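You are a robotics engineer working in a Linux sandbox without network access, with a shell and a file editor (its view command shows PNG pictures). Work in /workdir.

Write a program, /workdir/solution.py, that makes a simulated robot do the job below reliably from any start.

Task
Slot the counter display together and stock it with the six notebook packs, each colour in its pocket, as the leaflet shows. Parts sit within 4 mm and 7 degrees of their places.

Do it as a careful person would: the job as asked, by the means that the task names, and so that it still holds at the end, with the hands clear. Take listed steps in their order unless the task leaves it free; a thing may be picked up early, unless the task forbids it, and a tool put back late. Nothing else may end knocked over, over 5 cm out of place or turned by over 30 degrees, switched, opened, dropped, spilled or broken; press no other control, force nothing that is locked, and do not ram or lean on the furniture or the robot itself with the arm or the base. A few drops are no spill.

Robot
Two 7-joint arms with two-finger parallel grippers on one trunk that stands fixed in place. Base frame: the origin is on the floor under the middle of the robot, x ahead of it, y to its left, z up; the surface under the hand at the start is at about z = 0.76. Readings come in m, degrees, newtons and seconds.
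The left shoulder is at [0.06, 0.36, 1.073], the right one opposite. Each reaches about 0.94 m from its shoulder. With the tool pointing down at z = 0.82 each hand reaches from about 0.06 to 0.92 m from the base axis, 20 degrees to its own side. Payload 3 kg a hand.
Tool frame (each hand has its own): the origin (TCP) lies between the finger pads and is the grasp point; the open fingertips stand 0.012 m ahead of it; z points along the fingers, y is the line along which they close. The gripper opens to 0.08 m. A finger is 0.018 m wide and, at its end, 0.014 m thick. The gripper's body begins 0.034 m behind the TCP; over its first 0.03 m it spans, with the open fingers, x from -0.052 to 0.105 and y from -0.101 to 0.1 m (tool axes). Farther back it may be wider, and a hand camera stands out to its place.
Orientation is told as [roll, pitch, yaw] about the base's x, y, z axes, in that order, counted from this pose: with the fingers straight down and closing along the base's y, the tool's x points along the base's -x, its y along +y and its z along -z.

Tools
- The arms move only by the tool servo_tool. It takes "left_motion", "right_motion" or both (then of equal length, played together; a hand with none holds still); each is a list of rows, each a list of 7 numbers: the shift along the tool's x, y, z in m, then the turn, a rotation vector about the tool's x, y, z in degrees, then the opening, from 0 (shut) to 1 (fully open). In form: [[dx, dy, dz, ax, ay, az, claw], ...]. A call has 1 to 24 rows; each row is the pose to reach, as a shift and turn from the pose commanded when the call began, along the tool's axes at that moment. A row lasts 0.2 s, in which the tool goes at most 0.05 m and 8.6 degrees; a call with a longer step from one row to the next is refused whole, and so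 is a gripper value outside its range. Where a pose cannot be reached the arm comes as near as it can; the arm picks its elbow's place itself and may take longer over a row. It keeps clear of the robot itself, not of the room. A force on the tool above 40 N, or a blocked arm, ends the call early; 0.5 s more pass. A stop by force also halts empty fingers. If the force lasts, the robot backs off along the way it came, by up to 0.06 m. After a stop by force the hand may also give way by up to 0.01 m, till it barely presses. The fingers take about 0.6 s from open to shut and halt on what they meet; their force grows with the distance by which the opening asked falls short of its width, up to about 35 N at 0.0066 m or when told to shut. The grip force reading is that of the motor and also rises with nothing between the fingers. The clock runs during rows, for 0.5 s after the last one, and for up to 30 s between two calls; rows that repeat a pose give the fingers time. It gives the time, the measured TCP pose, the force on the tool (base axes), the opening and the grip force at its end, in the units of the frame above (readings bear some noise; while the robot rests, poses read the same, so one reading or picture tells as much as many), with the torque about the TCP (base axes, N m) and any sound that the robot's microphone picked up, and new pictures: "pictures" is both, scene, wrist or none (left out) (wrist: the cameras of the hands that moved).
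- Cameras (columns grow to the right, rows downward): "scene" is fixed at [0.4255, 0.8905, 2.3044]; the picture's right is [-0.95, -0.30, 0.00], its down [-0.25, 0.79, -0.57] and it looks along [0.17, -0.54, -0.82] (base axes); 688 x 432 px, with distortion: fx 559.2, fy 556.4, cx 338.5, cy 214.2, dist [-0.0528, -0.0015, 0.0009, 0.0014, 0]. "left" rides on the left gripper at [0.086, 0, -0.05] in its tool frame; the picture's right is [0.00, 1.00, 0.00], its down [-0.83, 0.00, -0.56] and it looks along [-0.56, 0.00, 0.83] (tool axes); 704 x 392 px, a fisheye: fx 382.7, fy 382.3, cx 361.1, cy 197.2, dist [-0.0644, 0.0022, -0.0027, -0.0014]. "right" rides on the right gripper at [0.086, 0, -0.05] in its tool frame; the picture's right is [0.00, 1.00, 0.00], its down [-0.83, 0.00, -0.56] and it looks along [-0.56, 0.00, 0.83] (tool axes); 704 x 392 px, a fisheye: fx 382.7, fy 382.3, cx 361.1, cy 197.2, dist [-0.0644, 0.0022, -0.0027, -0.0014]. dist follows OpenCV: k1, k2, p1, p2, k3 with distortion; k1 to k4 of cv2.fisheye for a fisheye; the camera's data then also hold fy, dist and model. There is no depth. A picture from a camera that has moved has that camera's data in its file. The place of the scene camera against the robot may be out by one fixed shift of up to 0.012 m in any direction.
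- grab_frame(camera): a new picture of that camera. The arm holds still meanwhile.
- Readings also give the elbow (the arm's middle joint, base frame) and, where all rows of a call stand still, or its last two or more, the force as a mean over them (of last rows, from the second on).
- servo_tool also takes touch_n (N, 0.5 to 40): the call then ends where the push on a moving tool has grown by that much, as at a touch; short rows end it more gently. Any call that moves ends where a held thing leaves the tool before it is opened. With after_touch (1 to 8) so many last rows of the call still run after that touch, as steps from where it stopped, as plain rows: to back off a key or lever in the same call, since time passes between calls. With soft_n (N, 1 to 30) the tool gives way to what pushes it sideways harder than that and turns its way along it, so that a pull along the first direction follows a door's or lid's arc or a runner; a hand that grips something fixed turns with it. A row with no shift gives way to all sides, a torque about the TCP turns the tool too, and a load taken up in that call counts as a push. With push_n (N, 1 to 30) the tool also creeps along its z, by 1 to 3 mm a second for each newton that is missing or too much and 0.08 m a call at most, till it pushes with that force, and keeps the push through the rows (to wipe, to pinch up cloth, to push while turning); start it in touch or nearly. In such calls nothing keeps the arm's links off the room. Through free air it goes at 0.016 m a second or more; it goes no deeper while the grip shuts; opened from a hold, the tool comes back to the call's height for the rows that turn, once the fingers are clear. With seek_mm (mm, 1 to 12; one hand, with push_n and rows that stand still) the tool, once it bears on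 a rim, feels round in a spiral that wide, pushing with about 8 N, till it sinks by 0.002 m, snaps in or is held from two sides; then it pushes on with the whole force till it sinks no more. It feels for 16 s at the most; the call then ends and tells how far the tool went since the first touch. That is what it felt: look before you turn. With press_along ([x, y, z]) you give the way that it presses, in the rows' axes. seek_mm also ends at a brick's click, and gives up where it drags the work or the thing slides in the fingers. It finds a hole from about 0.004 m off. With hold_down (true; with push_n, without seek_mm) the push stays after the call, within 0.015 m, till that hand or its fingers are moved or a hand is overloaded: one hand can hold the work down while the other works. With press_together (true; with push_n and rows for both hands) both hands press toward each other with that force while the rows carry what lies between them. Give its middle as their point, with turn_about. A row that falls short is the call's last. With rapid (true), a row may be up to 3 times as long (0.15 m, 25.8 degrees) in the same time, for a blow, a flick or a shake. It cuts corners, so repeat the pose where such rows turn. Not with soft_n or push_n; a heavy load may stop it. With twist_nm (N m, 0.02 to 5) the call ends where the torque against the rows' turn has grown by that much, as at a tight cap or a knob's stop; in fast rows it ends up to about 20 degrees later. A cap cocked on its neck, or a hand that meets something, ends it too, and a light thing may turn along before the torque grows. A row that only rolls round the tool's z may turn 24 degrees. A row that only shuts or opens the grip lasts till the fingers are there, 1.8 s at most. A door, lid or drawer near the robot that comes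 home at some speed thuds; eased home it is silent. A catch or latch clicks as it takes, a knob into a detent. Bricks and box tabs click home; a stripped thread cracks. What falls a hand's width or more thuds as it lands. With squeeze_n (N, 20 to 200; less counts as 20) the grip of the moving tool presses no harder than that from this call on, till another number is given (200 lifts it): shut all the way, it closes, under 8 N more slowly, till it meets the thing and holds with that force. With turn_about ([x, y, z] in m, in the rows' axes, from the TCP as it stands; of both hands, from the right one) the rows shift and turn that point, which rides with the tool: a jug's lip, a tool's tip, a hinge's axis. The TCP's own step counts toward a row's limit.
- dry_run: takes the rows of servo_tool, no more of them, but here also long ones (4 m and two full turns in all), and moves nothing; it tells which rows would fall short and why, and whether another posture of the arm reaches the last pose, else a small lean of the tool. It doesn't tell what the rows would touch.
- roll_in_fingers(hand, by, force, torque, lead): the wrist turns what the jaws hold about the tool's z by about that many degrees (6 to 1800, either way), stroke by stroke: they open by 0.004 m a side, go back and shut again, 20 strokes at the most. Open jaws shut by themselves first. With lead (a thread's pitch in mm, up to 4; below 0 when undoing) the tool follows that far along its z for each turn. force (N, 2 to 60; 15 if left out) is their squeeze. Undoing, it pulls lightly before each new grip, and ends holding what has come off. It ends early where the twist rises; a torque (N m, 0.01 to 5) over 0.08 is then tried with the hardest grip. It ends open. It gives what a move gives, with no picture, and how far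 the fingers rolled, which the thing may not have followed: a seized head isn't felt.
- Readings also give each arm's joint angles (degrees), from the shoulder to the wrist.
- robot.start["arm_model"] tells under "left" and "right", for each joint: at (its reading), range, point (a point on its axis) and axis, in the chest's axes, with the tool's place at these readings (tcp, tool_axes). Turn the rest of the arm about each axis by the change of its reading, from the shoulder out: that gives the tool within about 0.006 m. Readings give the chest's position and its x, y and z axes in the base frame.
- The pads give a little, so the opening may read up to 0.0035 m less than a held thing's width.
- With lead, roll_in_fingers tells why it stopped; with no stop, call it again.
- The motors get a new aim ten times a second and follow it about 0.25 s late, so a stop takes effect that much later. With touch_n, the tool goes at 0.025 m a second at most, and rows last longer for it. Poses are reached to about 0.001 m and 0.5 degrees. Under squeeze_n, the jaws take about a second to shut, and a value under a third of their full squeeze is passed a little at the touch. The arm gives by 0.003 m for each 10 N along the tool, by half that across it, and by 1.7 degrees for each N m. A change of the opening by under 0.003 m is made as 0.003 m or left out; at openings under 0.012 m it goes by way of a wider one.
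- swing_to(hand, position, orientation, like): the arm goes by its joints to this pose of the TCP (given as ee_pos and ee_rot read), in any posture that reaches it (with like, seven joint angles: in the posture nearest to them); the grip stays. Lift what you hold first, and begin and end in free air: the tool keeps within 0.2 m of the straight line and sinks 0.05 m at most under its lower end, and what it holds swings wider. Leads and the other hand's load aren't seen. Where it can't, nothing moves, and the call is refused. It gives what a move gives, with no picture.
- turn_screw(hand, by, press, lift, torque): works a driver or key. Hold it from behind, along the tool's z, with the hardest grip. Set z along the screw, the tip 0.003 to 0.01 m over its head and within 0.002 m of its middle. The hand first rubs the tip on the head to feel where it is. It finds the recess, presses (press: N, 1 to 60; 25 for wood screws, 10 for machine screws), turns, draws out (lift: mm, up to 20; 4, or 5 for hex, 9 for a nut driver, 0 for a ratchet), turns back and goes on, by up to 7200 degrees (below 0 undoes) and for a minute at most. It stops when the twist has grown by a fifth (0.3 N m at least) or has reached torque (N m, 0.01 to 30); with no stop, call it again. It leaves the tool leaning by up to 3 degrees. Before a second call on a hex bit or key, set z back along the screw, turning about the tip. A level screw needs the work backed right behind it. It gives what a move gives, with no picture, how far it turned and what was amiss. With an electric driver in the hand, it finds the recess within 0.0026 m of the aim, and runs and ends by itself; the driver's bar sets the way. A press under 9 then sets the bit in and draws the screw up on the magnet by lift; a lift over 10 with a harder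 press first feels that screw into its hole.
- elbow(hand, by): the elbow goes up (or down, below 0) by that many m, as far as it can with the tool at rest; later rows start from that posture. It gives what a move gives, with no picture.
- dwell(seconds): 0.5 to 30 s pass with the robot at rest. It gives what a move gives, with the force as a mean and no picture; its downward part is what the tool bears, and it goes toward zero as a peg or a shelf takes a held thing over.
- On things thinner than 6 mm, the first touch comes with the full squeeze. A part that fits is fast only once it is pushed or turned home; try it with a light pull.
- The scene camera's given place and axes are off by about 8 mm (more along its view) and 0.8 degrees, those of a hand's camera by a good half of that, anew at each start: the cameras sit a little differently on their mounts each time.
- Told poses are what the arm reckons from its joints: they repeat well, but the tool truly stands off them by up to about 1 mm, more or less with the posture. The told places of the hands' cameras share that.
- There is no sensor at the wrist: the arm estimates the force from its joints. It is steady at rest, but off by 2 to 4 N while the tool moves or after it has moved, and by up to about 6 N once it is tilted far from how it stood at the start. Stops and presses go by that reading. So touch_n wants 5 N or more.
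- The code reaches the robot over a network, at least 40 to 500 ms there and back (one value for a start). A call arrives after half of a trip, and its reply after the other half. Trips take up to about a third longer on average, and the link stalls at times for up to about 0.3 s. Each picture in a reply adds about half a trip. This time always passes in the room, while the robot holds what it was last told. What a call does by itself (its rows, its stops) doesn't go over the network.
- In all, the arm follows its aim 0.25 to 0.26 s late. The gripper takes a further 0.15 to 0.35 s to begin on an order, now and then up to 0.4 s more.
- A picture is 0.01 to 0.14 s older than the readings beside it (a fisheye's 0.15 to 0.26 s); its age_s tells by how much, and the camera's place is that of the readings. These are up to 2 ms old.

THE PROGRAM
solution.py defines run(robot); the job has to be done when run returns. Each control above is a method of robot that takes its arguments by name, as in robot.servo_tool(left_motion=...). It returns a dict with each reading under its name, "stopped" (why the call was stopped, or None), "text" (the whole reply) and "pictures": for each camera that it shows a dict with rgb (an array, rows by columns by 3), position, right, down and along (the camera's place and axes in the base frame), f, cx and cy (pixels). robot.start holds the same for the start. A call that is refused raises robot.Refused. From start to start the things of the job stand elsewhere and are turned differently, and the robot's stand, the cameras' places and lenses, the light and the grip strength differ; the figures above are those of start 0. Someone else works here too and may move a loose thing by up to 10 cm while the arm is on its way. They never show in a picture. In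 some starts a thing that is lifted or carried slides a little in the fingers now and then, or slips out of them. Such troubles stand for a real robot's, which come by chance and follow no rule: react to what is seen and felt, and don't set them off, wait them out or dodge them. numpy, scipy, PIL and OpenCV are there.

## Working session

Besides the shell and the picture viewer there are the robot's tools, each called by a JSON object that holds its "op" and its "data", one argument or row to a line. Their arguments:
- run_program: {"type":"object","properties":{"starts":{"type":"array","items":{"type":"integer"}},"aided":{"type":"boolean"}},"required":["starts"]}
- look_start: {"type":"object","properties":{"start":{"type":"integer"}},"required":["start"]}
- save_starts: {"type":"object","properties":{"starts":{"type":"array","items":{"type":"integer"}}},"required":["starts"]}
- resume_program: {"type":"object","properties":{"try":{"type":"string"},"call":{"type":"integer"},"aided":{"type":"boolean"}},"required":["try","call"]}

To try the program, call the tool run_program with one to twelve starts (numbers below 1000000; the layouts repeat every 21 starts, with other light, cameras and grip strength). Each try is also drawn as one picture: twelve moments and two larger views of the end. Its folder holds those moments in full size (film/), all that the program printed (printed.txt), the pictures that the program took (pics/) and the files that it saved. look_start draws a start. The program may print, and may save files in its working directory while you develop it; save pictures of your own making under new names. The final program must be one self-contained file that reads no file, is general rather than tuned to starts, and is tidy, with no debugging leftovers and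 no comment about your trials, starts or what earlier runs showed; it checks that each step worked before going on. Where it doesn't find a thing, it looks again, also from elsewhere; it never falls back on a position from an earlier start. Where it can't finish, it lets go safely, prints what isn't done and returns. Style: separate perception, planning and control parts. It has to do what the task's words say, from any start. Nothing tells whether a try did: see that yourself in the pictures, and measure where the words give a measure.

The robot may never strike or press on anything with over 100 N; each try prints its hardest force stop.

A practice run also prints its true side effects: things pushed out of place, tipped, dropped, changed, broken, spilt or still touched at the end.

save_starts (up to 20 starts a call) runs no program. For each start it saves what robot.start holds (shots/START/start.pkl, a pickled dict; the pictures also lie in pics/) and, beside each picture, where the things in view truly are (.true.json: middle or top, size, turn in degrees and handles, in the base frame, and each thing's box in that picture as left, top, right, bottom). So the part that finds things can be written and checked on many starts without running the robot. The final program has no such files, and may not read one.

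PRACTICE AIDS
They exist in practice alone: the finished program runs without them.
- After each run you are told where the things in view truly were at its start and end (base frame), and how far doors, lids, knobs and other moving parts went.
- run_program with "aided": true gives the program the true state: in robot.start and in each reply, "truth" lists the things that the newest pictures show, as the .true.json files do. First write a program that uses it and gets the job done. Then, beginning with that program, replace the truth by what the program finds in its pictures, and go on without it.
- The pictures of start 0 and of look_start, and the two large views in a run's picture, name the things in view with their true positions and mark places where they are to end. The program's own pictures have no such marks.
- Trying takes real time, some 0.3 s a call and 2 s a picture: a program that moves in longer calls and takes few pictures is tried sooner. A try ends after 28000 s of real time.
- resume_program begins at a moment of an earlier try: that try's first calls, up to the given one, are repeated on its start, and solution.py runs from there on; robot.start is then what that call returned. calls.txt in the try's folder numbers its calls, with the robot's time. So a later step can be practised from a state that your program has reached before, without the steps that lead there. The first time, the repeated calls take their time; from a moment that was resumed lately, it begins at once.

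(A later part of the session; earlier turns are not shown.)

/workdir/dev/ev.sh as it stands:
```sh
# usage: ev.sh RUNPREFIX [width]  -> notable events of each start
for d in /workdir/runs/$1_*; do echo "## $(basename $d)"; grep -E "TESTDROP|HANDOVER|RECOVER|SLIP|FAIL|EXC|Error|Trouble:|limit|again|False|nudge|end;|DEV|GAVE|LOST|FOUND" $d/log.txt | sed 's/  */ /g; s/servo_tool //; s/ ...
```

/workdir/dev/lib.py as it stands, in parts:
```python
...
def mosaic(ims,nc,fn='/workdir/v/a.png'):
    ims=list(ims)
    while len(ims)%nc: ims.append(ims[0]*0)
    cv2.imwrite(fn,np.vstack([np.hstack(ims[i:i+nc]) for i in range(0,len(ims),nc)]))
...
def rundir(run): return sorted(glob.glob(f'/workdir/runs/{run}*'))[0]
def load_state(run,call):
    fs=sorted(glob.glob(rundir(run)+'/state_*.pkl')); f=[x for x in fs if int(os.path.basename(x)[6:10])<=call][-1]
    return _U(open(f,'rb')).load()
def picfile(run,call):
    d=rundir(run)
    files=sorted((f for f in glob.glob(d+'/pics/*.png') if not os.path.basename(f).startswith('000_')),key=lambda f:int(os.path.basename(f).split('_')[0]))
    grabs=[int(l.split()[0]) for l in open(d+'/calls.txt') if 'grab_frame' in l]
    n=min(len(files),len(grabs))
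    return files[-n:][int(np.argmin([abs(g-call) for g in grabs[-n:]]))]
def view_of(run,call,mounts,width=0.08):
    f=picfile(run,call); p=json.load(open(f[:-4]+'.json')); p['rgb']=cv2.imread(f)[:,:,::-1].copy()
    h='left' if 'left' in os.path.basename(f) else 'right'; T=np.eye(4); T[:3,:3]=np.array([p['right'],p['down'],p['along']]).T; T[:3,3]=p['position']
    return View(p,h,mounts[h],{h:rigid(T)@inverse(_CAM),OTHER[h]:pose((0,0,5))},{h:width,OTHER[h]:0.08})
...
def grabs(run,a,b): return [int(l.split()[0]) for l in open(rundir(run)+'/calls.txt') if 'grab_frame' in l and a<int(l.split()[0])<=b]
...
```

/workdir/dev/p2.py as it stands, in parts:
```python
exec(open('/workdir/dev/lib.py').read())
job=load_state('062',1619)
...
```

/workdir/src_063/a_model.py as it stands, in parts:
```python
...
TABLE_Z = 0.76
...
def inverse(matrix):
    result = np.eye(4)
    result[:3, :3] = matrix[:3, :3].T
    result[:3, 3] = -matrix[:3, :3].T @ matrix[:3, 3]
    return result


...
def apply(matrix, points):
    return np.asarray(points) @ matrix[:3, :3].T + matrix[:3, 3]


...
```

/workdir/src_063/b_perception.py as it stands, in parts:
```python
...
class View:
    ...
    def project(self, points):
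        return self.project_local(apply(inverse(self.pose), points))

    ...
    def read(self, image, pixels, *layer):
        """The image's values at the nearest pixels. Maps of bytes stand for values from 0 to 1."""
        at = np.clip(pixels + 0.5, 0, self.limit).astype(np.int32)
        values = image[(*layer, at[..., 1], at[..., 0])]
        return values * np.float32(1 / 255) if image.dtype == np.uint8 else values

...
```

{"op": "run_program", "data": {
  "starts": [45,46,49,50,51]
}}

```text
start 45: the program ran to its end; ended at 1657 s after 854 calls; force stops 0; side effects: none; picture: runs/064_start45/film.png
truly, at the start (base frame, m): display plinth middle [0.769, -0.138, 0.773], turned -85.0 degrees; stepped side panel middle [0.777, 0.26, 0.842], turned -92.0 degrees; stepped side panel middle [0.817, 0.258, 0.842], turned -92.0 degrees; stepped side panel middle [0.857, 0.257, 0.842], turned -92.0 degrees; price board middle [0.617, 0.257, 0.788], turned -92.0 degrees; low cross board middle [0.697, 0.254, 0.803], turned -92.0 degrees; high cross board middle [0.737, 0.252, 0.818], turned -92.0 degrees; tall cross board middle [0.896, 0.246, 0.833], turned -92.0 degrees; low riser middle [0.437, 0.201, 0.775], turned 9.0 degrees; low riser middle [0.55, -0.067, 0.775], turned -106.0 degrees; tall riser middle [0.515, -0.195, 0.79], turned 84.0 degrees; tall riser middle [0.562, -0.315, 0.79], turned -10.0 degrees; blue notebook pack middle [0.749, -0.519, 0.839], turned -85.0 degrees; orange notebook pack middle [0.799, -0.384, 0.839], turned -85.0 degrees; red notebook pack middle [0.679, -0.394, 0.839], turned -85.0 degrees; green notebook pack middle [0.809, -0.514, 0.839], turned -85.0 degrees
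truly, at the end (base frame, m): display plinth middle [0.53, -0.07, 0.773], turned -87.0 degrees; stepped side panel middle [0.514, 0.04, 0.844], turned 3.0 degrees; stepped side panel middle [0.52, -0.07, 0.844], turned 3.0 degrees; stepped side panel middle [0.527, -0.18, 0.844], turned 4.0 degrees; price board middle [0.464, -0.074, 0.809], turned -87.0 degrees; low cross board middle [0.502, -0.071, 0.824], turned -87.0 degrees; high cross board middle [0.54, -0.069, 0.838], turned -87.0 degrees; tall cross board middle [0.578, -0.066, 0.854], turned -87.0 degrees; blue notebook pack middle [0.481, -0.018, 0.859], turned -87.0 degrees; orange notebook pack middle [0.487, -0.129, 0.859], turned -86.0 degrees; red notebook pack middle [0.519, -0.018, 0.889], turned -87.0 degrees; green notebook pack middle [0.525, -0.126, 0.889], turned -87.0 degrees; pink notebook pack middle [0.556, -0.013, 0.919], turned -87.0 degrees; purple notebook pack middle [0.563, -0.122, 0.919], turned -87.0 degrees; forked post middle [0.601, -0.01, 0.896], turned 3.0 degrees; forked post middle [0.608, -0.12, 0.895], turned 4.0 degrees
The display is built and stocked.
[ 850 1644.2]   part header True (-0.57 -0.04 -0.47 | 0.13 0.40 0.15) sup 0.88

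start 46: the program ran to its end; ended at 1326 s after 680 calls; force stops 0; side effects: none; picture: runs/064_start46/film.png
truly, at the start (base frame, m): display plinth middle [0.751, 0.049, 0.773], turned -89.0 degrees; stepped side panel middle [0.782, 0.341, 0.842], turned -88.0 degrees; stepped side panel middle [0.822, 0.342, 0.842], turned -88.0 degrees; stepped side panel middle [0.862, 0.343, 0.842], turned -88.0 degrees; price board middle [0.623, 0.327, 0.788], turned -88.0 degrees; low cross board middle [0.703, 0.33, 0.803], turned -88.0 degrees; high cross board middle [0.743, 0.331, 0.818], turned -88.0 degrees; tall cross board middle [0.903, 0.335, 0.833], turned -88.0 degrees; low riser middle [0.431, 0.226, 0.775], turned -31.0 degrees; low riser middle [0.549, 0.045, 0.775], turned 81.0 degrees; tall riser middle [0.393, -0.148, 0.79], turned -66.0 degrees; tall riser middle [0.56, -0.139, 0.79], turned -29.0 degrees; blue notebook pack middle [0.727, -0.33, 0.839], turned -95.0 degrees; orange notebook pack middle [0.797, -0.205, 0.839], turned -95.0 degrees; red notebook pack middle [0.677, -0.195, 0.839], turned -95.0 degrees; green notebook pack middle [0.786, -0.334, 0.839], turned -95.0 degrees
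truly, at the end (base frame, m): display plinth middle [0.522, 0.032, 0.773], turned -87.0 degrees; stepped side panel middle [0.505, 0.142, 0.844], turned 3.0 degrees; stepped side panel middle [0.512, 0.032, 0.844], turned 3.0 degrees; stepped side panel middle [0.518, -0.078, 0.844], turned 3.0 degrees; price board middle [0.456, 0.028, 0.809], turned -87.0 degrees; low cross board middle [0.494, 0.031, 0.824], turned -87.0 degrees; high cross board middle [0.531, 0.033, 0.839], turned -87.0 degrees; tall cross board middle [0.569, 0.035, 0.854], turned -87.0 degrees; tall riser middle [0.553, -0.02, 0.816], turned -87.0 degrees; tall riser middle [0.547, 0.09, 0.816], turned 93.0 degrees; blue notebook pack middle [0.472, 0.084, 0.859], turned -87.0 degrees; orange notebook pack middle [0.478, -0.027, 0.859], turned -86.0 degrees; red notebook pack middle [0.511, 0.084, 0.889], turned -87.0 degrees; green notebook pack middle [0.517, -0.024, 0.889], turned -87.0 degrees; pink notebook pack middle [0.677, -0.195, 0.801], turned -95.0 degrees; purple notebook pack middle [0.667, -0.325, 0.839], turned -95.0 degrees
Trying again: the left hand has lost what it held.
Trying again: the right hand was stopped in row 3 (right hand): the held thing left the tool; the commanded pose is now the measured one.
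Trying again: the right hand has lost what it held.
Trying again: the pink pack cannot be gripped where it is.
Trying again: the pink pack cannot be gripped where it is.
Trying again: the pink pack cannot be gripped where it is.
Trying again: the pink pack cannot be gripped where it is.
Giving up: the pink pack cannot be gripped where it is. Not in place: pink pack, purple pack, post, post, header.
[ 678 1293.6]   Trouble: the pink pack cannot be gripped where it is

start 49: the program ran to its end; ended at 1956 s after 870 calls; force stops 1, the hardest at 40 N; side effects: none; picture: runs/064_start49/film.png
truly, at the start (base frame, m): display plinth middle [0.759, -0.048, 0.773], turned -78.0 degrees; stepped side panel middle [0.754, 0.27, 0.842], turned -90.0 degrees; stepped side panel middle [0.794, 0.27, 0.842], turned -90.0 degrees; stepped side panel middle [0.834, 0.27, 0.842], turned -90.0 degrees; price board middle [0.594, 0.262, 0.788], turned -90.0 degrees; low cross board middle [0.674, 0.261, 0.803], turned -90.0 degrees; high cross board middle [0.714, 0.261, 0.818], turned -90.0 degrees; tall cross board middle [0.874, 0.261, 0.833], turned -90.0 degrees; low riser middle [0.488, -0.242, 0.775], turned -95.0 degrees; low riser middle [0.604, -0.276, 0.775], turned 77.0 degrees; tall riser middle [0.55, -0.091, 0.79], turned 45.0 degrees; tall riser middle [0.54, -0.483, 0.79], turned 2.0 degrees; blue notebook pack middle [0.764, -0.49, 0.839], turned -89.0 degrees; orange notebook pack middle [0.823, -0.359, 0.839], turned -89.0 degrees; red notebook pack middle [0.703, -0.361, 0.839], turned -89.0 degrees; green notebook pack middle [0.824, -0.489, 0.839], turned -89.0 degrees
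truly, at the end (base frame, m): display plinth middle [0.515, -0.059, 0.773], turned -89.0 degrees; stepped side panel middle [0.503, 0.051, 0.844], turned 1.0 degrees; stepped side panel middle [0.505, -0.059, 0.844], turned 1.0 degrees; stepped side panel middle [0.507, -0.17, 0.844], turned 1.0 degrees; price board middle [0.449, -0.061, 0.808], turned -89.0 degrees; low cross board middle [0.486, -0.059, 0.823], turned -89.0 degrees; high cross board middle [0.524, -0.059, 0.838], turned -89.0 degrees; tall cross board middle [0.562, -0.058, 0.853], turned -89.0 degrees; blue notebook pack middle [0.468, -0.005, 0.859], turned -90.0 degrees; orange notebook pack middle [0.469, -0.116, 0.859], turned -90.0 degrees; red notebook pack middle [0.507, -0.005, 0.889], turned -89.0 degrees; green notebook pack middle [0.507, -0.115, 0.889], turned -90.0 degrees; pink notebook pack middle [0.544, -0.004, 0.919], turned -89.0 degrees; purple notebook pack middle [0.545, -0.114, 0.919], turned -90.0 degrees; forked post middle [0.591, -0.114, 0.896], turned -179.0 degrees; forked post middle [0.589, -0.003, 0.895], turned 1.0 degrees
The display is built and stocked.
[ 866 1941.2]   part header True (-1.21 0.15 -0.20 | 0.11 0.44 0.10) sup 0.92

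start 50: the program ran to its end; ended at 1559 s after 829 calls; force stops 0; side effects: none; picture: runs/064_start50/film.png
truly, at the start (base frame, m): display plinth middle [0.764, -0.004, 0.773], turned -87.0 degrees; stepped side panel middle [0.788, 0.323, 0.842], turned -85.0 degrees; stepped side panel middle [0.828, 0.327, 0.842], turned -85.0 degrees; stepped side panel middle [0.868, 0.33, 0.842], turned -85.0 degrees; price board middle [0.63, 0.301, 0.788], turned -85.0 degrees; low cross board middle [0.709, 0.307, 0.803], turned -85.0 degrees; high cross board middle [0.749, 0.311, 0.818], turned -85.0 degrees; tall cross board middle [0.909, 0.325, 0.833], turned -85.0 degrees; low riser middle [0.577, 0.017, 0.775], turned -71.0 degrees; low riser middle [0.52, -0.191, 0.775], turned -147.0 degrees; tall riser middle [0.56, -0.37, 0.79], turned 176.0 degrees; tall riser middle [0.57, -0.474, 0.79], turned -92.0 degrees; blue notebook pack middle [0.757, -0.419, 0.839], turned -88.0 degrees; orange notebook pack middle [0.812, -0.286, 0.839], turned -88.0 degrees; red notebook pack middle [0.692, -0.291, 0.839], turned -88.0 degrees; green notebook pack middle [0.817, -0.416, 0.839], turned -88.0 degrees
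truly, at the end (base frame, m): display plinth middle [0.525, -0.018, 0.773], turned -88.0 degrees; stepped side panel middle [0.511, 0.092, 0.844], turned 2.0 degrees; stepped side panel middle [0.515, -0.018, 0.844], turned 2.0 degrees; stepped side panel middle [0.52, -0.128, 0.844], turned 2.0 degrees; price board middle [0.458, -0.02, 0.808], turned -88.0 degrees; low cross board middle [0.497, -0.019, 0.823], turned -88.0 degrees; high cross board middle [0.535, -0.017, 0.839], turned -88.0 degrees; tall cross board middle [0.573, -0.016, 0.853], turned -88.0 degrees; blue notebook pack middle [0.477, 0.034, 0.859], turned -88.0 degrees; orange notebook pack middle [0.481, -0.075, 0.859], turned -88.0 degrees; red notebook pack middle [0.514, 0.034, 0.889], turned -88.0 degrees; green notebook pack middle [0.519, -0.074, 0.889], turned -88.0 degrees; pink notebook pack middle [0.553, 0.038, 0.919], turned -88.0 degrees; purple notebook pack middle [0.558, -0.072, 0.919], turned -87.0 degrees; forked post middle [0.602, -0.07, 0.896], turned 2.0 degrees; forked post middle [0.597, 0.041, 0.895], turned 2.0 degrees
Trying again: the left hand has lost what it held.
The display is built and stocked.
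[ 825 1546.6]   part header True (-0.67 0.18 -0.56 | 0.22 0.58 -0.10) sup 0.83

start 51: the program ran to its end; ended at 1753 s after 867 calls; force stops 1, the hardest at 40 N; side effects: none; picture: runs/064_start51/film.png
truly, at the start (base frame, m): display plinth middle [0.766, -0.051, 0.773], turned -78.0 degrees; stepped side panel middle [0.785, 0.266, 0.842], turned -91.0 degrees; stepped side panel middle [0.824, 0.266, 0.842], turned -91.0 degrees; stepped side panel middle [0.864, 0.265, 0.842], turned -91.0 degrees; price board middle [0.624, 0.259, 0.788], turned -91.0 degrees; low cross board middle [0.704, 0.258, 0.803], turned -91.0 degrees; high cross board middle [0.744, 0.258, 0.818], turned -91.0 degrees; tall cross board middle [0.904, 0.256, 0.833], turned -91.0 degrees; low riser middle [0.478, 0.258, 0.775], turned 167.0 degrees; low riser middle [0.423, -0.15, 0.775], turned -146.0 degrees; tall riser middle [0.533, -0.113, 0.79], turned -104.0 degrees; tall riser middle [0.489, -0.392, 0.79], turned -120.0 degrees; blue notebook pack middle [0.709, -0.465, 0.839], turned -109.0 degrees; orange notebook pack middle [0.808, -0.361, 0.839], turned -109.0 degrees; red notebook pack middle [0.694, -0.323, 0.839], turned -109.0 degrees; green notebook pack middle [0.766, -0.484, 0.839], turned -109.0 degrees
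truly, at the end (base frame, m): display plinth middle [0.511, -0.06, 0.773], turned -90.0 degrees; stepped side panel middle [0.5, 0.049, 0.844], turned 0.0 degrees; stepped side panel middle [0.501, -0.061, 0.844], turned 0.0 degrees; stepped side panel middle [0.501, -0.171, 0.844], turned 0.0 degrees; price board middle [0.444, -0.061, 0.808], turned -90.0 degrees; low cross board middle [0.482, -0.061, 0.823], turned -90.0 degrees; high cross board middle [0.52, -0.061, 0.838], turned -90.0 degrees; tall cross board middle [0.558, -0.061, 0.853], turned -90.0 degrees; blue notebook pack middle [0.464, -0.007, 0.859], turned -90.0 degrees; orange notebook pack middle [0.464, -0.117, 0.859], turned -90.0 degrees; red notebook pack middle [0.502, -0.009, 0.889], turned -90.0 degrees; green notebook pack middle [0.502, -0.118, 0.889], turned -90.0 degrees; pink notebook pack middle [0.54, -0.007, 0.919], turned -90.0 degrees; purple notebook pack middle [0.54, -0.116, 0.919], turned -90.0 degrees; forked post middle [0.586, -0.115, 0.895], turned -180.0 degrees; forked post middle [0.585, -0.004, 0.895], turned 1.0 degrees
The display is built and stocked.
[ 864 1740.7]   part header True (-0.87 -0.45 -0.01 | -0.04 0.20 0.44) sup 0.83
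```

```bash
cd /workdir; bash dev/ev.sh 064 200 | head -80
```

```text
## 064_start45
[ 854 1657.2] end; cpu 134
## 064_start46
[ 407 792.5] Trouble: the left hand has lost what it held
[ 407 792.5] RECOVER
[ 407 792.5] SLIP/LOST low riser (463.6 343.5 795.1 | -0.10 -0.30 90.10)
[ 427 828.7] FOUND low riser 4 (463.5 340.9 760.0 | -0.00 0.00 89.99) rel (-311.5 -42.3 0.0 | -0.00 -0.00 176.73) sup 0.90
[ 655 1244.8] Trouble: the right hand was stopped in row 3 (right hand): the held thing left the tool; 
[ 655 1244.8] TRAVEL FAIL right (736.8 -201.2 923.6 | -0.13 -0.09 85.52) -> (544.8 89.3 1090.0 | 0.00 -0.00 93.48) at (736.7 -201.1 1018.1 | -0.10 -0.10 85.50) q [143.3, -65.0, -106.5, 87.3, -63.4, 75
[ 655 1244.8] RECOVER
[ 656 1246.0] Trouble: the right hand has lost what it held
[ 656 1246.0] RECOVER
[ 656 1246.0] SLIP/LOST pink pack (736.9 -200.6 895.1 | 0.20 0.10 -94.50)
[ 673 1270.2] FOUND pink pack 4 (750.9 -201.5 799.8 | 90.21 -0.07 -95.19) rel (247.8 213.8 39.8 | 90.21 -0.07 -8.68) sup 0.78
[ 674 1280.3] nudge pack (750.9 -201.5 799.8 | 90.21 -0.07 -95.19)
[ 674 1280.3] Trouble: the pink pack cannot be gripped where it is
[ 674 1280.3] RECOVER
[ 678 1293.6] nudge pack (750.9 -201.5 799.8 | 90.21 -0.07 -95.19)
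[ 678 1293.6] Trouble: the pink pack cannot be gripped where it is
[ 678 1293.6] RECOVER
[ 678 1293.6] nudge pack (750.9 -201.5 799.8 | 90.21 -0.07 -95.19)
[ 678 1293.6] Trouble: the pink pack cannot be gripped where it is
[ 678 1293.6] RECOVER
[ 678 1293.6] nudge pack (750.9 -201.5 799.8 | 90.21 -0.07 -95.19)
[ 678 1293.6] Trouble: the pink pack cannot be gripped where it is
[ 678 1293.6] RECOVER
[ 678 1293.6] nudge pack (750.9 -201.5 799.8 | 90.21 -0.07 -95.19)
[ 678 1293.6] Trouble: the pink pack cannot be gripped where it is
[ 680 1326.1] end; cpu 146
## 064_start49
[ 111 317.6] . {} STOP row 11 (left hand): the force on the tool passed its limit a l [0.4993 0.0851 0.7858] F[-2.1, 1.7, -1.0] w0.0099 r [ 0.504 -0.204 0.7852] F[-1.0, -0.1, -1.6] w0.0
[ 870 1956.0] end; cpu 128
## 064_start50
[ 123 298.9] Trouble: the left hand has lost what it held
[ 123 298.9] RECOVER
[ 123 298.9] SLIP/LOST panel (661.1 26.3 970.6 | 1.80 -0.30 95.60)
[ 140 326.0] FOUND panel 4 (620.4 80.0 820.8 | -89.80 60.78 16.19) rel (-94.7 100.0 60.8 | -89.80 60.78 103.98) sup 0.76
[ 153 355.7] HANDOVER from right
[ 829 1559.2] end; cpu 130
## 064_start51
[ 69 180.7] . {} STOP row 8 (left hand): the force on the tool passed its limit at l [0.4383 0.0835 0.7848] F[-1.1, 1.3, -0.1] w0.0 r [ 0.5008 -0.1983 0.7861] F[-0.4, 1.1, -0.3] w0.0
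[ 867 1752.9] end; cpu 131
```

View /workdir/runs/064_start46/film.png

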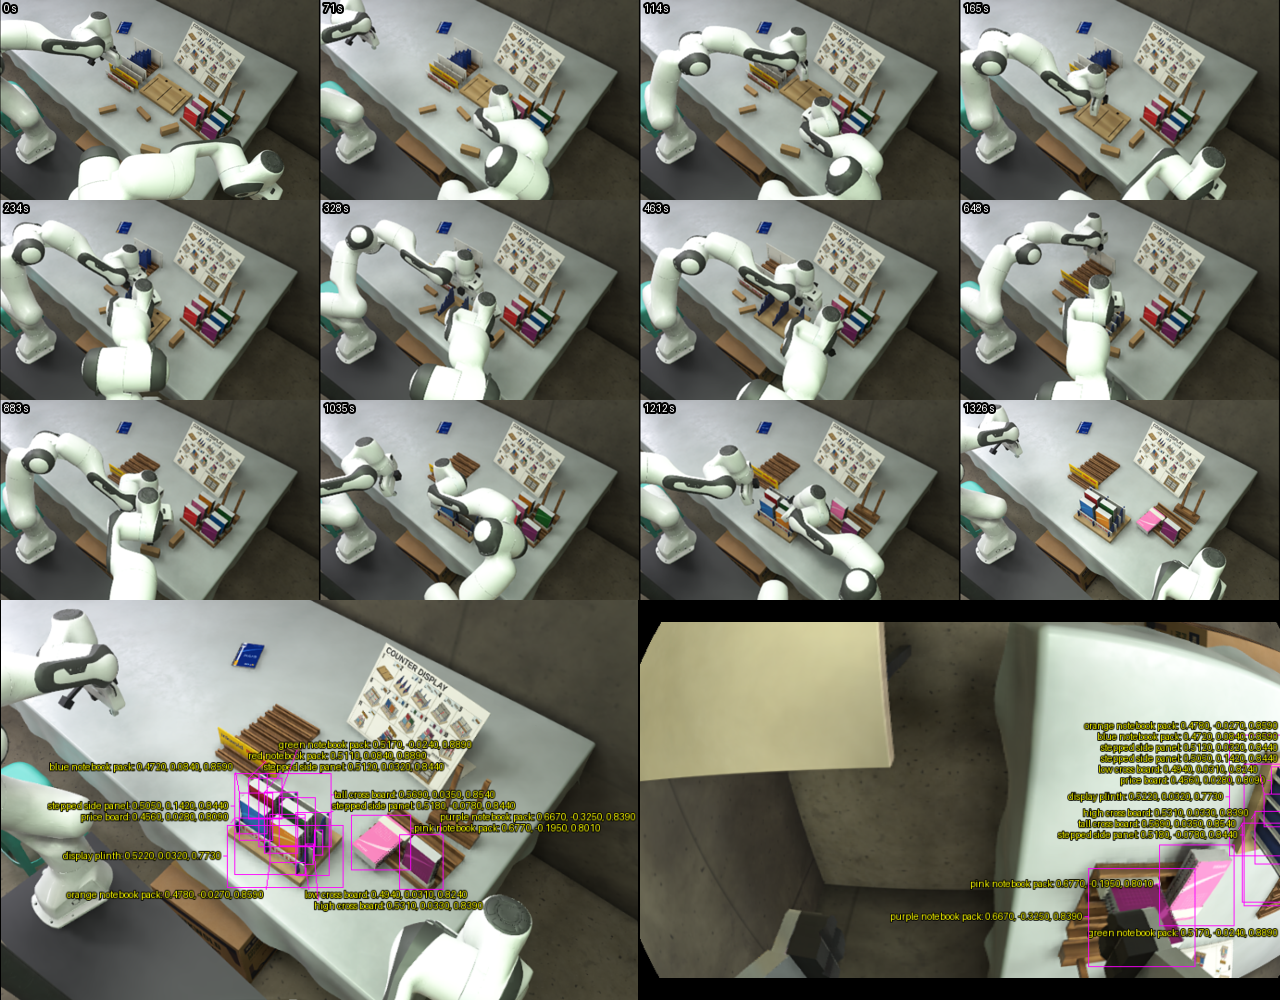

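```bash
cd /workdir && ls -lt dev/x_*.py | head -20; cat dev/x_two.py; ls runs | tail -22
```

```text
-rw-r--r-- 1 agent agent 1450 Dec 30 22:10 dev/x_drop2.py
-rw-r--r-- 1 agent agent  373 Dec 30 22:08 dev/x_two.py
-rw-r--r-- 1 agent agent 2638 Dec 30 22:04 dev/x_flip.py
-rw-r--r-- 1 agent agent 2718 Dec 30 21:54 dev/x_wall.py
-rw-r--r-- 1 agent agent 1458 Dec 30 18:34 dev/x_pinch.py
-rw-r--r-- 1 agent agent 1999 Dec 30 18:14 dev/x_roll2.py
-rw-r--r-- 1 agent agent 2096 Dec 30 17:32 dev/x_roll3.py
-rw-r--r-- 1 agent agent 2587 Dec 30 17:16 dev/x_roll.py
-rw-r--r-- 1 agent agent  622 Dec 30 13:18 dev/x_down.py
-rw-r--r-- 1 agent agent  604 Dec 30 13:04 dev/x_turn.py
-rw-r--r-- 1 agent agent 1266 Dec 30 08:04 dev/x_drop.py
-rw-r--r-- 1 agent agent 2116 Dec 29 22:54 dev/x_board.py
-rw-r--r-- 1 agent agent 2019 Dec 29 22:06 dev/x_press.py
-rw-r--r-- 1 agent agent 1276 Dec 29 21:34 dev/x_grip.py

def _work(s):
    t, arms = s.table, s.arms
    part = t.lost.pop(); t.loose.append([part]); part.pose = pose((0.5432, -0.3468, 0.775), -45.18, 0, 90)
    shifts = np.array([pose(np.array([-0.055, 0.15, 0]) * k) for k in np.linspace(0, 1, 15)])
    s.drag(part, *plan_touch(part, shifts, t.scene(without=[part])), 16)
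    _dump(s, 'lost')
    raise _Done
Job.work = _work
051_start37
051_start39
051_start40
051_start41
051_start43
052_start13
053_start13
054_start13
055_start13
056_start13
057_start13
058_start13
059_start13
060_start13
061_start13
062_start2
063_start2
064_start45
064_start46
064_start49
064_start50
064_start51
```

```bash
cd /workdir && sed -n 225,296p src/a_model.py; sed -n 425,456p src/a_model.py; grep -n "def hold_for" -A12 src/*.py; grep -n "TABLE\b" src/a_model.py src/b_perception.py
```

```text
    return shape.plate(outline + [(0.125, 0), (0.125, height)], PLATE)


def post_shape():
    """Its slot runs along its y."""
    half, slot, bevel, top, floor = POST_SIDE / 2, 0.0024, 0.0012, POST_LENGTH, POST_LENGTH - POST_SLOT
    side = [(half, 0), (half, top), (slot + bevel, top), (slot, top - bevel), (slot, floor)]
    shape = Shape().plate(side + [(-x, z) for x, z in reversed(side)], POST_SIDE)
    shape.fill([-half, -half, 0], [half, half, floor])
    return shape.fill([-half, -half, floor], [-slot, half, top]).fill([slot, -half, floor], [half, half, top])


def pack_shape():
    tray = Shape().block(0.1, 0.03, 0.034)
    return tray.block(0.09, PACK_THICKNESS, 0.147, 0.034, foot=False)


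def board_rack_shape():
    shape = Shape().block(0.2, 0.297, RACK_FLOOR, along=(1,))
    for row, side in itertools.product(range(8), (-1, 1)):
        shape.block(0.2, 0.006, 0.022, RACK_FLOOR, (0, -0.14 + 0.04 * row + side * 0.0055), foot=False)
    return shape


def pack_rack_shape():
    shape = Shape().block(0.252, 0.166, RACK_FLOOR, along=(1,))
    for y, side in itertools.product((-0.06, 0, 0.06), (-1, 1)):
        shape.block(0.252, 0.006, 0.026, RACK_FLOOR, (0, y + side * 0.02), foot=False)
    return shape


SHAPES = {
    "plinth": plinth_shape(),
    "panel": panel_shape(),
    **{name: board_shape(height) for name, height in BOARD_HEIGHT.items()},
    "header": board_shape(0.075, ()),
    "low riser": Shape().block(0.101, 0.03, 0.03),
    "tall riser": Shape().block(0.101, 0.03, 0.06),
    "pack": pack_shape(),
    "post": post_shape(),
    "board rack": board_rack_shape(),
    "pack rack": pack_rack_shape(),
    "post stand": Shape().block(0.15, 0.06, 0.005, foot=False).block(0.15, 0.04, 0.0335, 0.005, foot=False),
}

# Colours as (red - green, blue - green) over the sum, after balancing on the table.
COLOURS = {
    "white": (0.0, -0.01), "wood": (0.11, -0.11), "yellow": (0.12, -0.38), "navy": (-0.10, 0.30),
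    "red": (0.52, 0.0), "pink": (0.28, 0.12), "purple": (0.32, 0.23), "blue": (-0.28, 0.29),
    "green": (-0.42, -0.33), "orange": (0.30, -0.29),
}
PRINTED = {"header": 0.0, "price board": -0.125}    # from where on their fronts bear red words
KIND_COLOUR = {"panel": "navy", "header": "yellow", "pack": "white", **dict.fromkeys(BOARD_HEIGHT, "white")}

# The leaflet's pockets, by rows from the front, each as (left, right).
POCKETS = (("blue", "orange"), ("red", "green"), ("pink", "purple"))
POCKET_FLOOR = (0.0, 0.03, 0.06)
# No finger fits into a pocket beside a part, so these are let go from up to this high over its floor.
POCKETED = {"low riser": 0.103, "tall riser": 0.123, "pack": 0.014}
# A part that has slid in the fingers may be let go higher still, while its place already guides it.
GUIDED = {**dict.fromkeys(BOARD_HEIGHT, 0.02), "pack": 0.02}

# What the racks hold, and where.
BOARD_RACK = [(kind, pose((-0.009 * (kind == "panel"), -0.14 + 0.04 * row, RACK_FLOOR)))
              for row, kind in enumerate(("price board", "header", "low board", "high board",
                                          "panel", "panel", "panel", "tall board"))]
PACK_RACK = [("pack", pose((x, y, RACK_FLOOR))) for y in (-0.06, 0, 0.06) for x in (-0.065, 0.065)]
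POST_STAND = [("post", pose((x, 0, 0.004), yaw=90)) for x in (-0.04, 0.04)]
MOST_LEAN = {"board rack": 4.2, "post stand": 1.4}      # of the parts that stand loosely in them


def panel_place(x):


FULL_OPENING, FINGER_TIP = 0.08, 0.012


def finger_shape(opening):
    shape = Shape()
    for side in (-1, 1):
        for x, inner, outer, z0, z1 in ((0.009, 0, 0.017, 0.003, FINGER_TIP),
                                        (0.0095, 0, 0.021, -0.009, 0.003),
                                        (0.0105, 0.002, 0.0265, -0.034, -0.009)):
            y0, y1 = sorted((side * (opening / 2 + inner), side * (opening / 2 + outer)))
            shape.fill([-x, y0, z0], [x, y1, z1])
    return shape


PALM = (Shape()
        .fill([-0.021, -0.102, -0.05], [0.021, 0.102, -0.034])
        .fill([-0.032, -0.104, -0.105], [0.032, 0.104, -0.05])
        .fill([-0.053, -0.04, -0.075], [-0.028, 0.04, -0.034])
        .fill([0.03, -0.015, -0.1], [0.07, 0.015, -0.055])
        .fill([0.065, -0.025, -0.075], [0.106, 0.025, -0.034])
        .fill([-0.05, -0.05, -0.28], [0.05, 0.05, -0.105]))


LOWER_ARM = (Shape()                            # from the wrist, with y toward the other arm
             .fill([-0.055, -0.06, -0.36], [0.055, 0.06, 0.1])
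             .fill([-0.05, 0.06, -0.2], [0.05, 0.13, 0.055]))


def hand_bodies(tool, opening):
    return [Body("fingers", tool, finger_shape(opening)), Body("palm", tool, PALM)]
src/c_planning.py:291:def hold_for(part, grasp):
src/c_planning.py-292-    """The opening to ask for and the hardest squeeze: the risers are light cartons."""
src/c_planning.py-293-    if "riser" in part.kind:
src/c_planning.py-294-        return grasp.width - 0.004, 20
src/c_planning.py-295-    return 0.0, 24 if grasp.width == PACK_THICKNESS else 200
src/c_planning.py-296-
src/c_planning.py-297-
src/c_planning.py-298-def in_reach(options, place):
src/c_planning.py-299-    """The grasps with which their hands can come to the part there, hold it and lift it a little."""
src/c_planning.py-300-    found = []
src/c_planning.py-301-    for hand in HANDS:
src/c_planning.py-302-        own = [grasp for grasp in options if grasp.hand == hand]
src/c_planning.py-303-        tools = place @ np.reshape([grasp.grip for grasp in own], (-1, 4, 4))
src/a_model.py:361:TABLE = Body("table", pose((0, 0, TABLE_Z)), Shape().fill([0.3, -1.5, -0.1], [1.5, 1.5, 0]))
```

```bash
cd /workdir && cat dev/x_flip.py; for r in 056 057 058 059 060 061; do echo "## $r"; tail -22 runs/${r}_start13/log.txt | sed 's/  */ /g' | cut -c1-220; done; grep -n "PACK_THICKNESS =\|BOARD_HEIGHT =" -A1 src/a_model.py
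```

```text
def _work(s):
    t, arms = s.table, s.arms
    part = t.lost.pop(); t.loose.append([part]); part.pose = pose((0.5432, -0.3468, 0.775), -45.18, 0, 90)
    hand = 'right'
    a, L, th = _CFG.get('a', 0.008), 0.1, 0.03
    out = _CFG.get('side', 1) * part.pose[:3, 0] * np.sign(part.pose[0, 0])
    F = pose((part.middle - out * 0.05) * (1, 1, 0) + TABLE_Z * EZ, np.degrees(np.arctan2(out[1], out[0])))
    def tool(theta, w=0.08, dx=0.0, dz=0.0, roll=None, yaw=90):
        hook = apply(pose((dx, 0, dz)) @ pose(pitch=-theta), (L, 0, a))
        roll = np.degrees(np.arcsin((th - a) / w)) - theta if roll is None else roll
        return F @ pose(hook, pitch=roll) @ tool_pose((-w / 2, 0, FINGER_TIP), yaw)
    s.look_from(hand, tool(0, dx=0.005, dz=0.035))
    if _CFG.get('watch'): s.look_at('left', part.middle, (60, 45, 75), distances=(0.36, 0.4, 0.45, 0.5), slants=((35, 12), (45, 0)))
    s.lower(hand, 0.04, 6)
    dz = (arms.tool(hand) - tool(0))[2, 3]; _log('dz', dz)
    f0 = arms.force(hand)
    def rows(poses, ws):
        motion = [[*pose_step(inverse(arms.aim[hand]) @ p).tolist(), w / 0.08] for p, w in zip(poses, ws)]
        arms.state = arms.call('servo_tool', **{hand + '_motion': motion}); arms.claw[hand] = ws[-1] / 0.08
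        arms.aim[hand] = arms.tool(hand) if arms.state['stopped'] else poses[-1]
        _log('   F', ((arms.force(hand) - f0) @ F[:3, :3]).round(1), 'w', arms.opening(hand), 'grip', arms.state[hand + '_gripper_force'], 'lag', ((arms.tool(hand) - poses[-1])[:3, 3] @ F[:3, :3] * 1e3).round(1), arms.state['stopped'], arms.state.get('sound'))
        arms.picture(hand)
    press, slide, rate, step, lead = (_CFG.get(k, v) for k, v in dict(press=0.004, slide=0.0005, rate=3.0, step=0.00305, lead=1.25).items())
    rows([tool(0, dx=d, dz=dz + 0.001) for d in (0.002, 0, -0.002, -0.003)] + [tool(0, dx=-0.003, dz=dz - press * k) for k in (0, 0.3, 0.6, 0.8, 1)], [0.08] * 9)
    n, closing = _CFG.get('n', 24), _CFG.get('closing', 15)
    poses, ws = [], []
    for i in range(1, n + 1):
        w = lambda i: 0.08 - step * np.clip(i, 0, closing)
        k = max(0, i - 1.5)
        theta = min(88, rate * k + 2 * max(0, k - closing + 1))
        roll = None if i - lead <= closing else np.degrees(np.arcsin((th - a) / w(closing))) - rate * (closing + lead - 1.5)
        poses.append(tool(theta, w(i - lead), -0.003 - slide * i, dz - press * np.interp(theta, (40, 70), (1, 0.5)), roll)); ws.append(w(i))
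    _log('theta', theta, 'roll', roll)
    rows(poses, ws)
    arms.straight(hand, raised(arms.aim[hand], 0.04), 0.01); arms.picture(hand)
    _dump(s, 'lost')
    raise _Done
Job.work = _work
## 056
[ 42 104.2] 90 [1 1 1 0 0 0 0 0 0 0] tilt [14. 4. 6. 16. 26. 36. 41. 41. 41. 41.] str [0.41 0.37 0.34 0.39 0.39 0.37 0.35 0.34 0.33 0.32] bend [33. 21. 11. 14. 18. 26. 32. 32. 33. 34.] roll [16. 7. 18. 41. 73. 95. 99. 97
[ 42 104.2] -90 [1 0 0 0 0 0 0 0 0 0] tilt [14. 4. 6. 16. 26. 36. 41. 41. 41. 41.] str [0.41 0.37 0.34 0.39 0.39 0.37 0.35 0.34 0.33 0.32] bend [33. 21. 11. 14. 18. 26. 32. 32. 33. 34.] roll [16. 7. 18. 41. 73. 95. 99. 9
[ 42 104.2] yaws [90, -90] [np.float64(0.0065), np.float64(0.0065)]
[ 50 125.0] . servo_tool {'touch_n': 6} STOP row 17 (right hand): touch r [ 0.5049 -0.4125 0.7918] F[2.6, 0.5, 1.4] w0.0796
[ 50 125.0] lower 34.0 left 5.4
[ 50 125.0] dz -0.0001666728913253257
[ 51 126.3] F [ 0.5 -0.1 -1.9] w 0.0798 grip 0.6 lag [-0.5 -0.1 -0.2]
[ 53 128.4] F [-5. -1.9 10.7] w 0.0768 grip 3.2 lag [-0.6 0.9 4.8]
[ 55 131.6] F [ 0.1 -0.8 -0.6] w 0.073 grip 0.1 lag [-0.4 0.2 0.1]
[ 57 133.5] F [ 0.8 -2.2 -1.5] w 0.073 grip 0.1 lag [-0.4 0.7 -0.8]
[ 59 135.2] F [ 1.1 -0.1 -1.1] w 0.07 grip 0.1 lag [ 8. -0.2 -3.9]
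[ 61 136.4] F [ 1.1 -0.1 -1. ] w 0.07 grip 0.2 lag [ 28.3 -0.2 -12.4]
[ 63 137.7] F [-0.1 -0. -1.1] w 0.07 grip 0.2 lag [ 52.2 0.1 -19.5]
[ 65 138.9] F [-0.5 0.4 -1.3] w 0.07 grip 0.1 lag [ 75.6 -0.1 -20.8]
[ 68 142.1] Trouble: the right hand fell short of its goal
[ 68 142.1] TRAVEL FAIL right (417.2 -324.3 843.5 | -41.00 -0.00 44.82) -> (417.2 -324.3 883.5 | -41.00 0.00 44.82) at (469.8 -376.7 865.2 | -27.00 0.10 45.10) q [29.8, 12.6, -36.8, 150.8, -90.8, 7.8, 39.5] -> [30.2, 1.2
[ 70 144.1] Trouble: the left hand fell short of its goal
[ 70 144.1] TRAVEL FAIL left (390.9 -225.1 950.5 | -0.06 -12.00 -59.94) -> (386.7 -217.8 989.6 | -0.06 -12.00 -59.94) at (389.8 -223.0 959.8 | -0.20 -11.90 -59.80) q [35.8, 26.2, 26.6, 107.7, -18.2, 37.8, 12.4] -> [35.3,
[ 72 146.0] Trouble: the right hand fell short of its goal
[ 72 146.0] TRAVEL FAIL right (469.8 -376.7 865.2 | -27.00 0.10 45.10) -> (457.0 -363.8 900.8 | -27.00 0.10 45.10) at (469.8 -376.8 864.9 | -26.90 0.10 45.10) q [30.2, 1.2, -35.9, 155.5, -82.3, 16.2, 28.3] -> [30.2, 1.2,
[ 77 159.1] end; cpu 0
## 057
[ 42 104.2] 90 [1 1 1 0 0 0 0 0 0 0] tilt [14. 4. 6. 16. 26. 36. 41. 41. 41. 41.] str [0.41 0.37 0.34 0.39 0.39 0.37 0.35 0.34 0.33 0.32] bend [33. 21. 11. 14. 18. 26. 32. 32. 33. 34.] roll [16. 7. 18. 41. 73. 95. 99. 97
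[ 42 104.2] -90 [1 0 0 0 0 0 0 0 0 0] tilt [14. 4. 6. 16. 26. 36. 41. 41. 41. 41.] str [0.41 0.37 0.34 0.39 0.39 0.37 0.35 0.34 0.33 0.32] bend [33. 21. 11. 14. 18. 26. 32. 32. 33. 34.] roll [16. 7. 18. 41. 73. 95. 99. 9
[ 42 104.2] yaws [90, -90] [np.float64(0.0065), np.float64(0.0065)]
[ 47 118.6] . servo_tool {'touch_n': 6} STOP row 18 (right hand): touch r [ 0.5053 -0.4121 0.7921] F[2.6, 0.6, 2.7] w0.0796
[ 47 118.6] lower 34.0 left 5.5
[ 47 118.6] dz 0.00013332710867475228
[ 48 120.0] F [ 2.3 -1.1 -1.3] w 0.0798 grip 0.7 lag [-0.3 -0.5 -0.4]
[ 50 121.4] F [-1.4 -4. 11.5] w 0.08 grip 1.5 lag [-0.2 -0.5 4.3]
[ 52 123.4] F [ 6.3 -1.9 9.9] w 0.0798 grip 0.1 lag [ 2.6 -0.2 4.8]
[ 54 125.3] F [ 1. -3.8 15.4] w 0.075 grip 5.9 lag [0.7 0.3 5.9]
[ 56 127.2] F [ 4.5 -1.8 7.3] w 0.074 grip 0.6 lag [ 1.5 -0.1 4.4]
[ 58 129.1] F [ 2.2 -1.5 2.7] w 0.071 grip 0.7 lag [ 0.8 -0.4 3.1]
[ 60 131.0] F [ 3.2 -2. -0.4] w 0.0708 grip 0.1 lag [-0.1 -0.5 0.1]
[ 62 132.6] F [ 1.3 -0.3 -5.1] w 0.0676 grip 0.1 lag [-0. -0.4 -0.8]
[ 71 144.6] DEV STOP
[ 71 144.6] end; cpu 0
## 058
[ 46 118.0] . servo_tool {'touch_n': 6} STOP row 19 (right hand): touch r [ 0.5059 -0.4129 0.7908] F[2.5, 0.6, 1.1] w0.0796
[ 46 118.0] lower 40.0 left 4.7
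[ 46 118.0] dz 0.0002626692861822377
[ 47 119.5] F [ 0. -1.6 -1.5] w 0.0798 grip 0.2 lag [-0.6 -0.1 0.4] None None
[ 48 119.5] theta 30.0 roll None
[ 49 120.9] . servo_tool {} STOP row 2 (right hand): the force on the tool passed its limit a r [ 0.4992 -0.4075 0.7915] F[1.7, 1.6, 2.2] w0.0738
[ 49 120.9] F [-1.3 0.1 1.1] w 0.0738 grip 0.4 lag [ 12.5 -0.5 -32.8] stopped in row 2 (right hand): the force on the tool passed its limit at 40 N (the readings are from after the stop); the commanded pose is now the me
[ 58 133.1] DEV STOP
[ 58 133.1] end; cpu 0
## 059
[ 46 118.0] . servo_tool {'touch_n': 6} STOP row 19 (right hand): touch r [ 0.5059 -0.4129 0.7908] F[2.5, 0.6, 1.1] w0.0796
[ 46 118.0] lower 40.0 left 4.7
[ 46 118.0] dz 0.0002626692861822377
[ 47 120.5] F [-1.3 -2.4 7. ] w 0.08 grip 1.1 lag [-0.4 -0.1 2.6] None None
[ 48 120.5] theta 31.5 roll None
[ 49 124.0] F [ 1.7 -0.7 -1.4] w 0.0434 grip 0.0 lag [ 0.1 -0.2 -0.2] None None
[ 58 136.7] DEV STOP
[ 58 136.7] end; cpu 0
## 060
[ 46 118.0] . servo_tool {'touch_n': 6} STOP row 19 (right hand): touch r [ 0.5059 -0.4129 0.7908] F[2.5, 0.6, 1.1] w0.0796
[ 46 118.0] lower 40.0 left 4.7
[ 46 118.0] dz 0.0002626692861822377
[ 47 120.5] F [-2.7 -3.7 12.4] w 0.08 grip 1.1 lag [-0.2 -0.1 4.3] None None
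[ 48 120.5] theta 9.0 roll None
[ 49 122.3] . servo_tool {} STOP row 4 (right hand): the force on the tool passed its limit a r [ 0.5009 -0.4077 0.7926] F[2.3, 1.0, 1.1] w0.0686
[ 49 122.3] F [-0.4 0.1 0. ] w 0.0686 grip 1.5 lag [ 1.8 0.6 -4. ] stopped in row 4 (right hand): the force on the tool passed its limit at 40 N (the readings are from after the stop); the commanded pose is now the measu
[ 58 134.5] DEV STOP
[ 58 134.5] end; cpu 0
## 061
[ 42 104.2] drag pack right 15 (484.2 -379.8 801.5 | 0.00 0.00 0.00) (429.2 -229.8 801.5 | 0.00 0.00 0.00)
[ 47 118.8] . servo_tool {'touch_n': 6} STOP row 10 (right hand): touch r [ 0.4846 -0.3806 0.8021] F[1.9, 0.8, 2.1] w0.0
[ 47 118.8] lower 16.0 left 8.1
[ 48 123.0] . servo_tool {'push_n': 16, 'press_along': [-2.117582368135751e-22, -0.0017453283658983088, 0.9999984769132877]} r [ 0.4328 -0.2308 0.802 ] F[5.3, -6.1, 16.4] w0.0
[ 48 123.0] expected (491.4 -197.0 775.0 | 90.00 0.00 -45.18)
[ 52 128.4] confirm pack True (-0.26 4.58 -1.32 | 0.00 -0.02 0.00) sup 0.81
[ 52 128.4] dragged to (489.6 -196.8 775.0 | 90.00 -0.00 -45.31)
[ 58 138.7] DEV STOP
[ 58 138.7] end; cpu 1
183:BOARD_HEIGHT = {"price board": 0.045, "low board": 0.075, "high board": 0.105, "tall board": 0.135}
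184-POST_SIDE, POST_LENGTH, POST_SLOT = 0.014, 0.2555, 0.025
185:PACK_THICKNESS = 0.029
186-RACK_FLOOR = 0.006
```

```bash
cd /workdir && cat > dev/edge1.py <<'E'
exec(open('/workdir/dev/lib.py').read())
ims=[]
for run in sys.argv[1:]:
    job=load_state(run,10000); m=job.table.mounts
    best=[]
    d=rundir(run)
    for call in grabs(run,0,10000):
        f=picfile(run,call); p=json.load(open(f[:-4]+'.json'))
        al=np.array(p['along']); pos=np.array(p['position'])
        hit=pos+al*(TABLE_Z-pos[2])/al[2]
        best.append((abs(hit[0]-0.3)+0.3*np.linalg.norm(hit-pos),call))
    call=min(best)[1]
    v=view_of(run,call,m)
    im=np.ascontiguousarray(v.rgb[:,:,::-1]).copy()
    for x,c in ((0.2,(255,0,0)),(0.25,(0,255,0)),(0.3,(0,0,255)),(0.35,(0,255,255))):
        pts=np.array([[x,y,TABLE_Z] for y in np.arange(-0.8,0.8,0.02)])
        loc=apply(inverse(v.pose),pts); px=v.project(pts[loc[:,2]>0.05])
        for u,w in px: cv2.circle(im,(int(u),int(w)),1,c,-1)
    cv2.putText(im,f'{run} {call}',(10,20),0,0.6,(255,255,255),1)
    ims.append(im)
mosaic(ims,2)
E
python dev/edge1.py 064_start45 064_start46 064_start49 064_start50 064_start51 051_start31 051_start34 051_start36
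```

```text
(no output)
```

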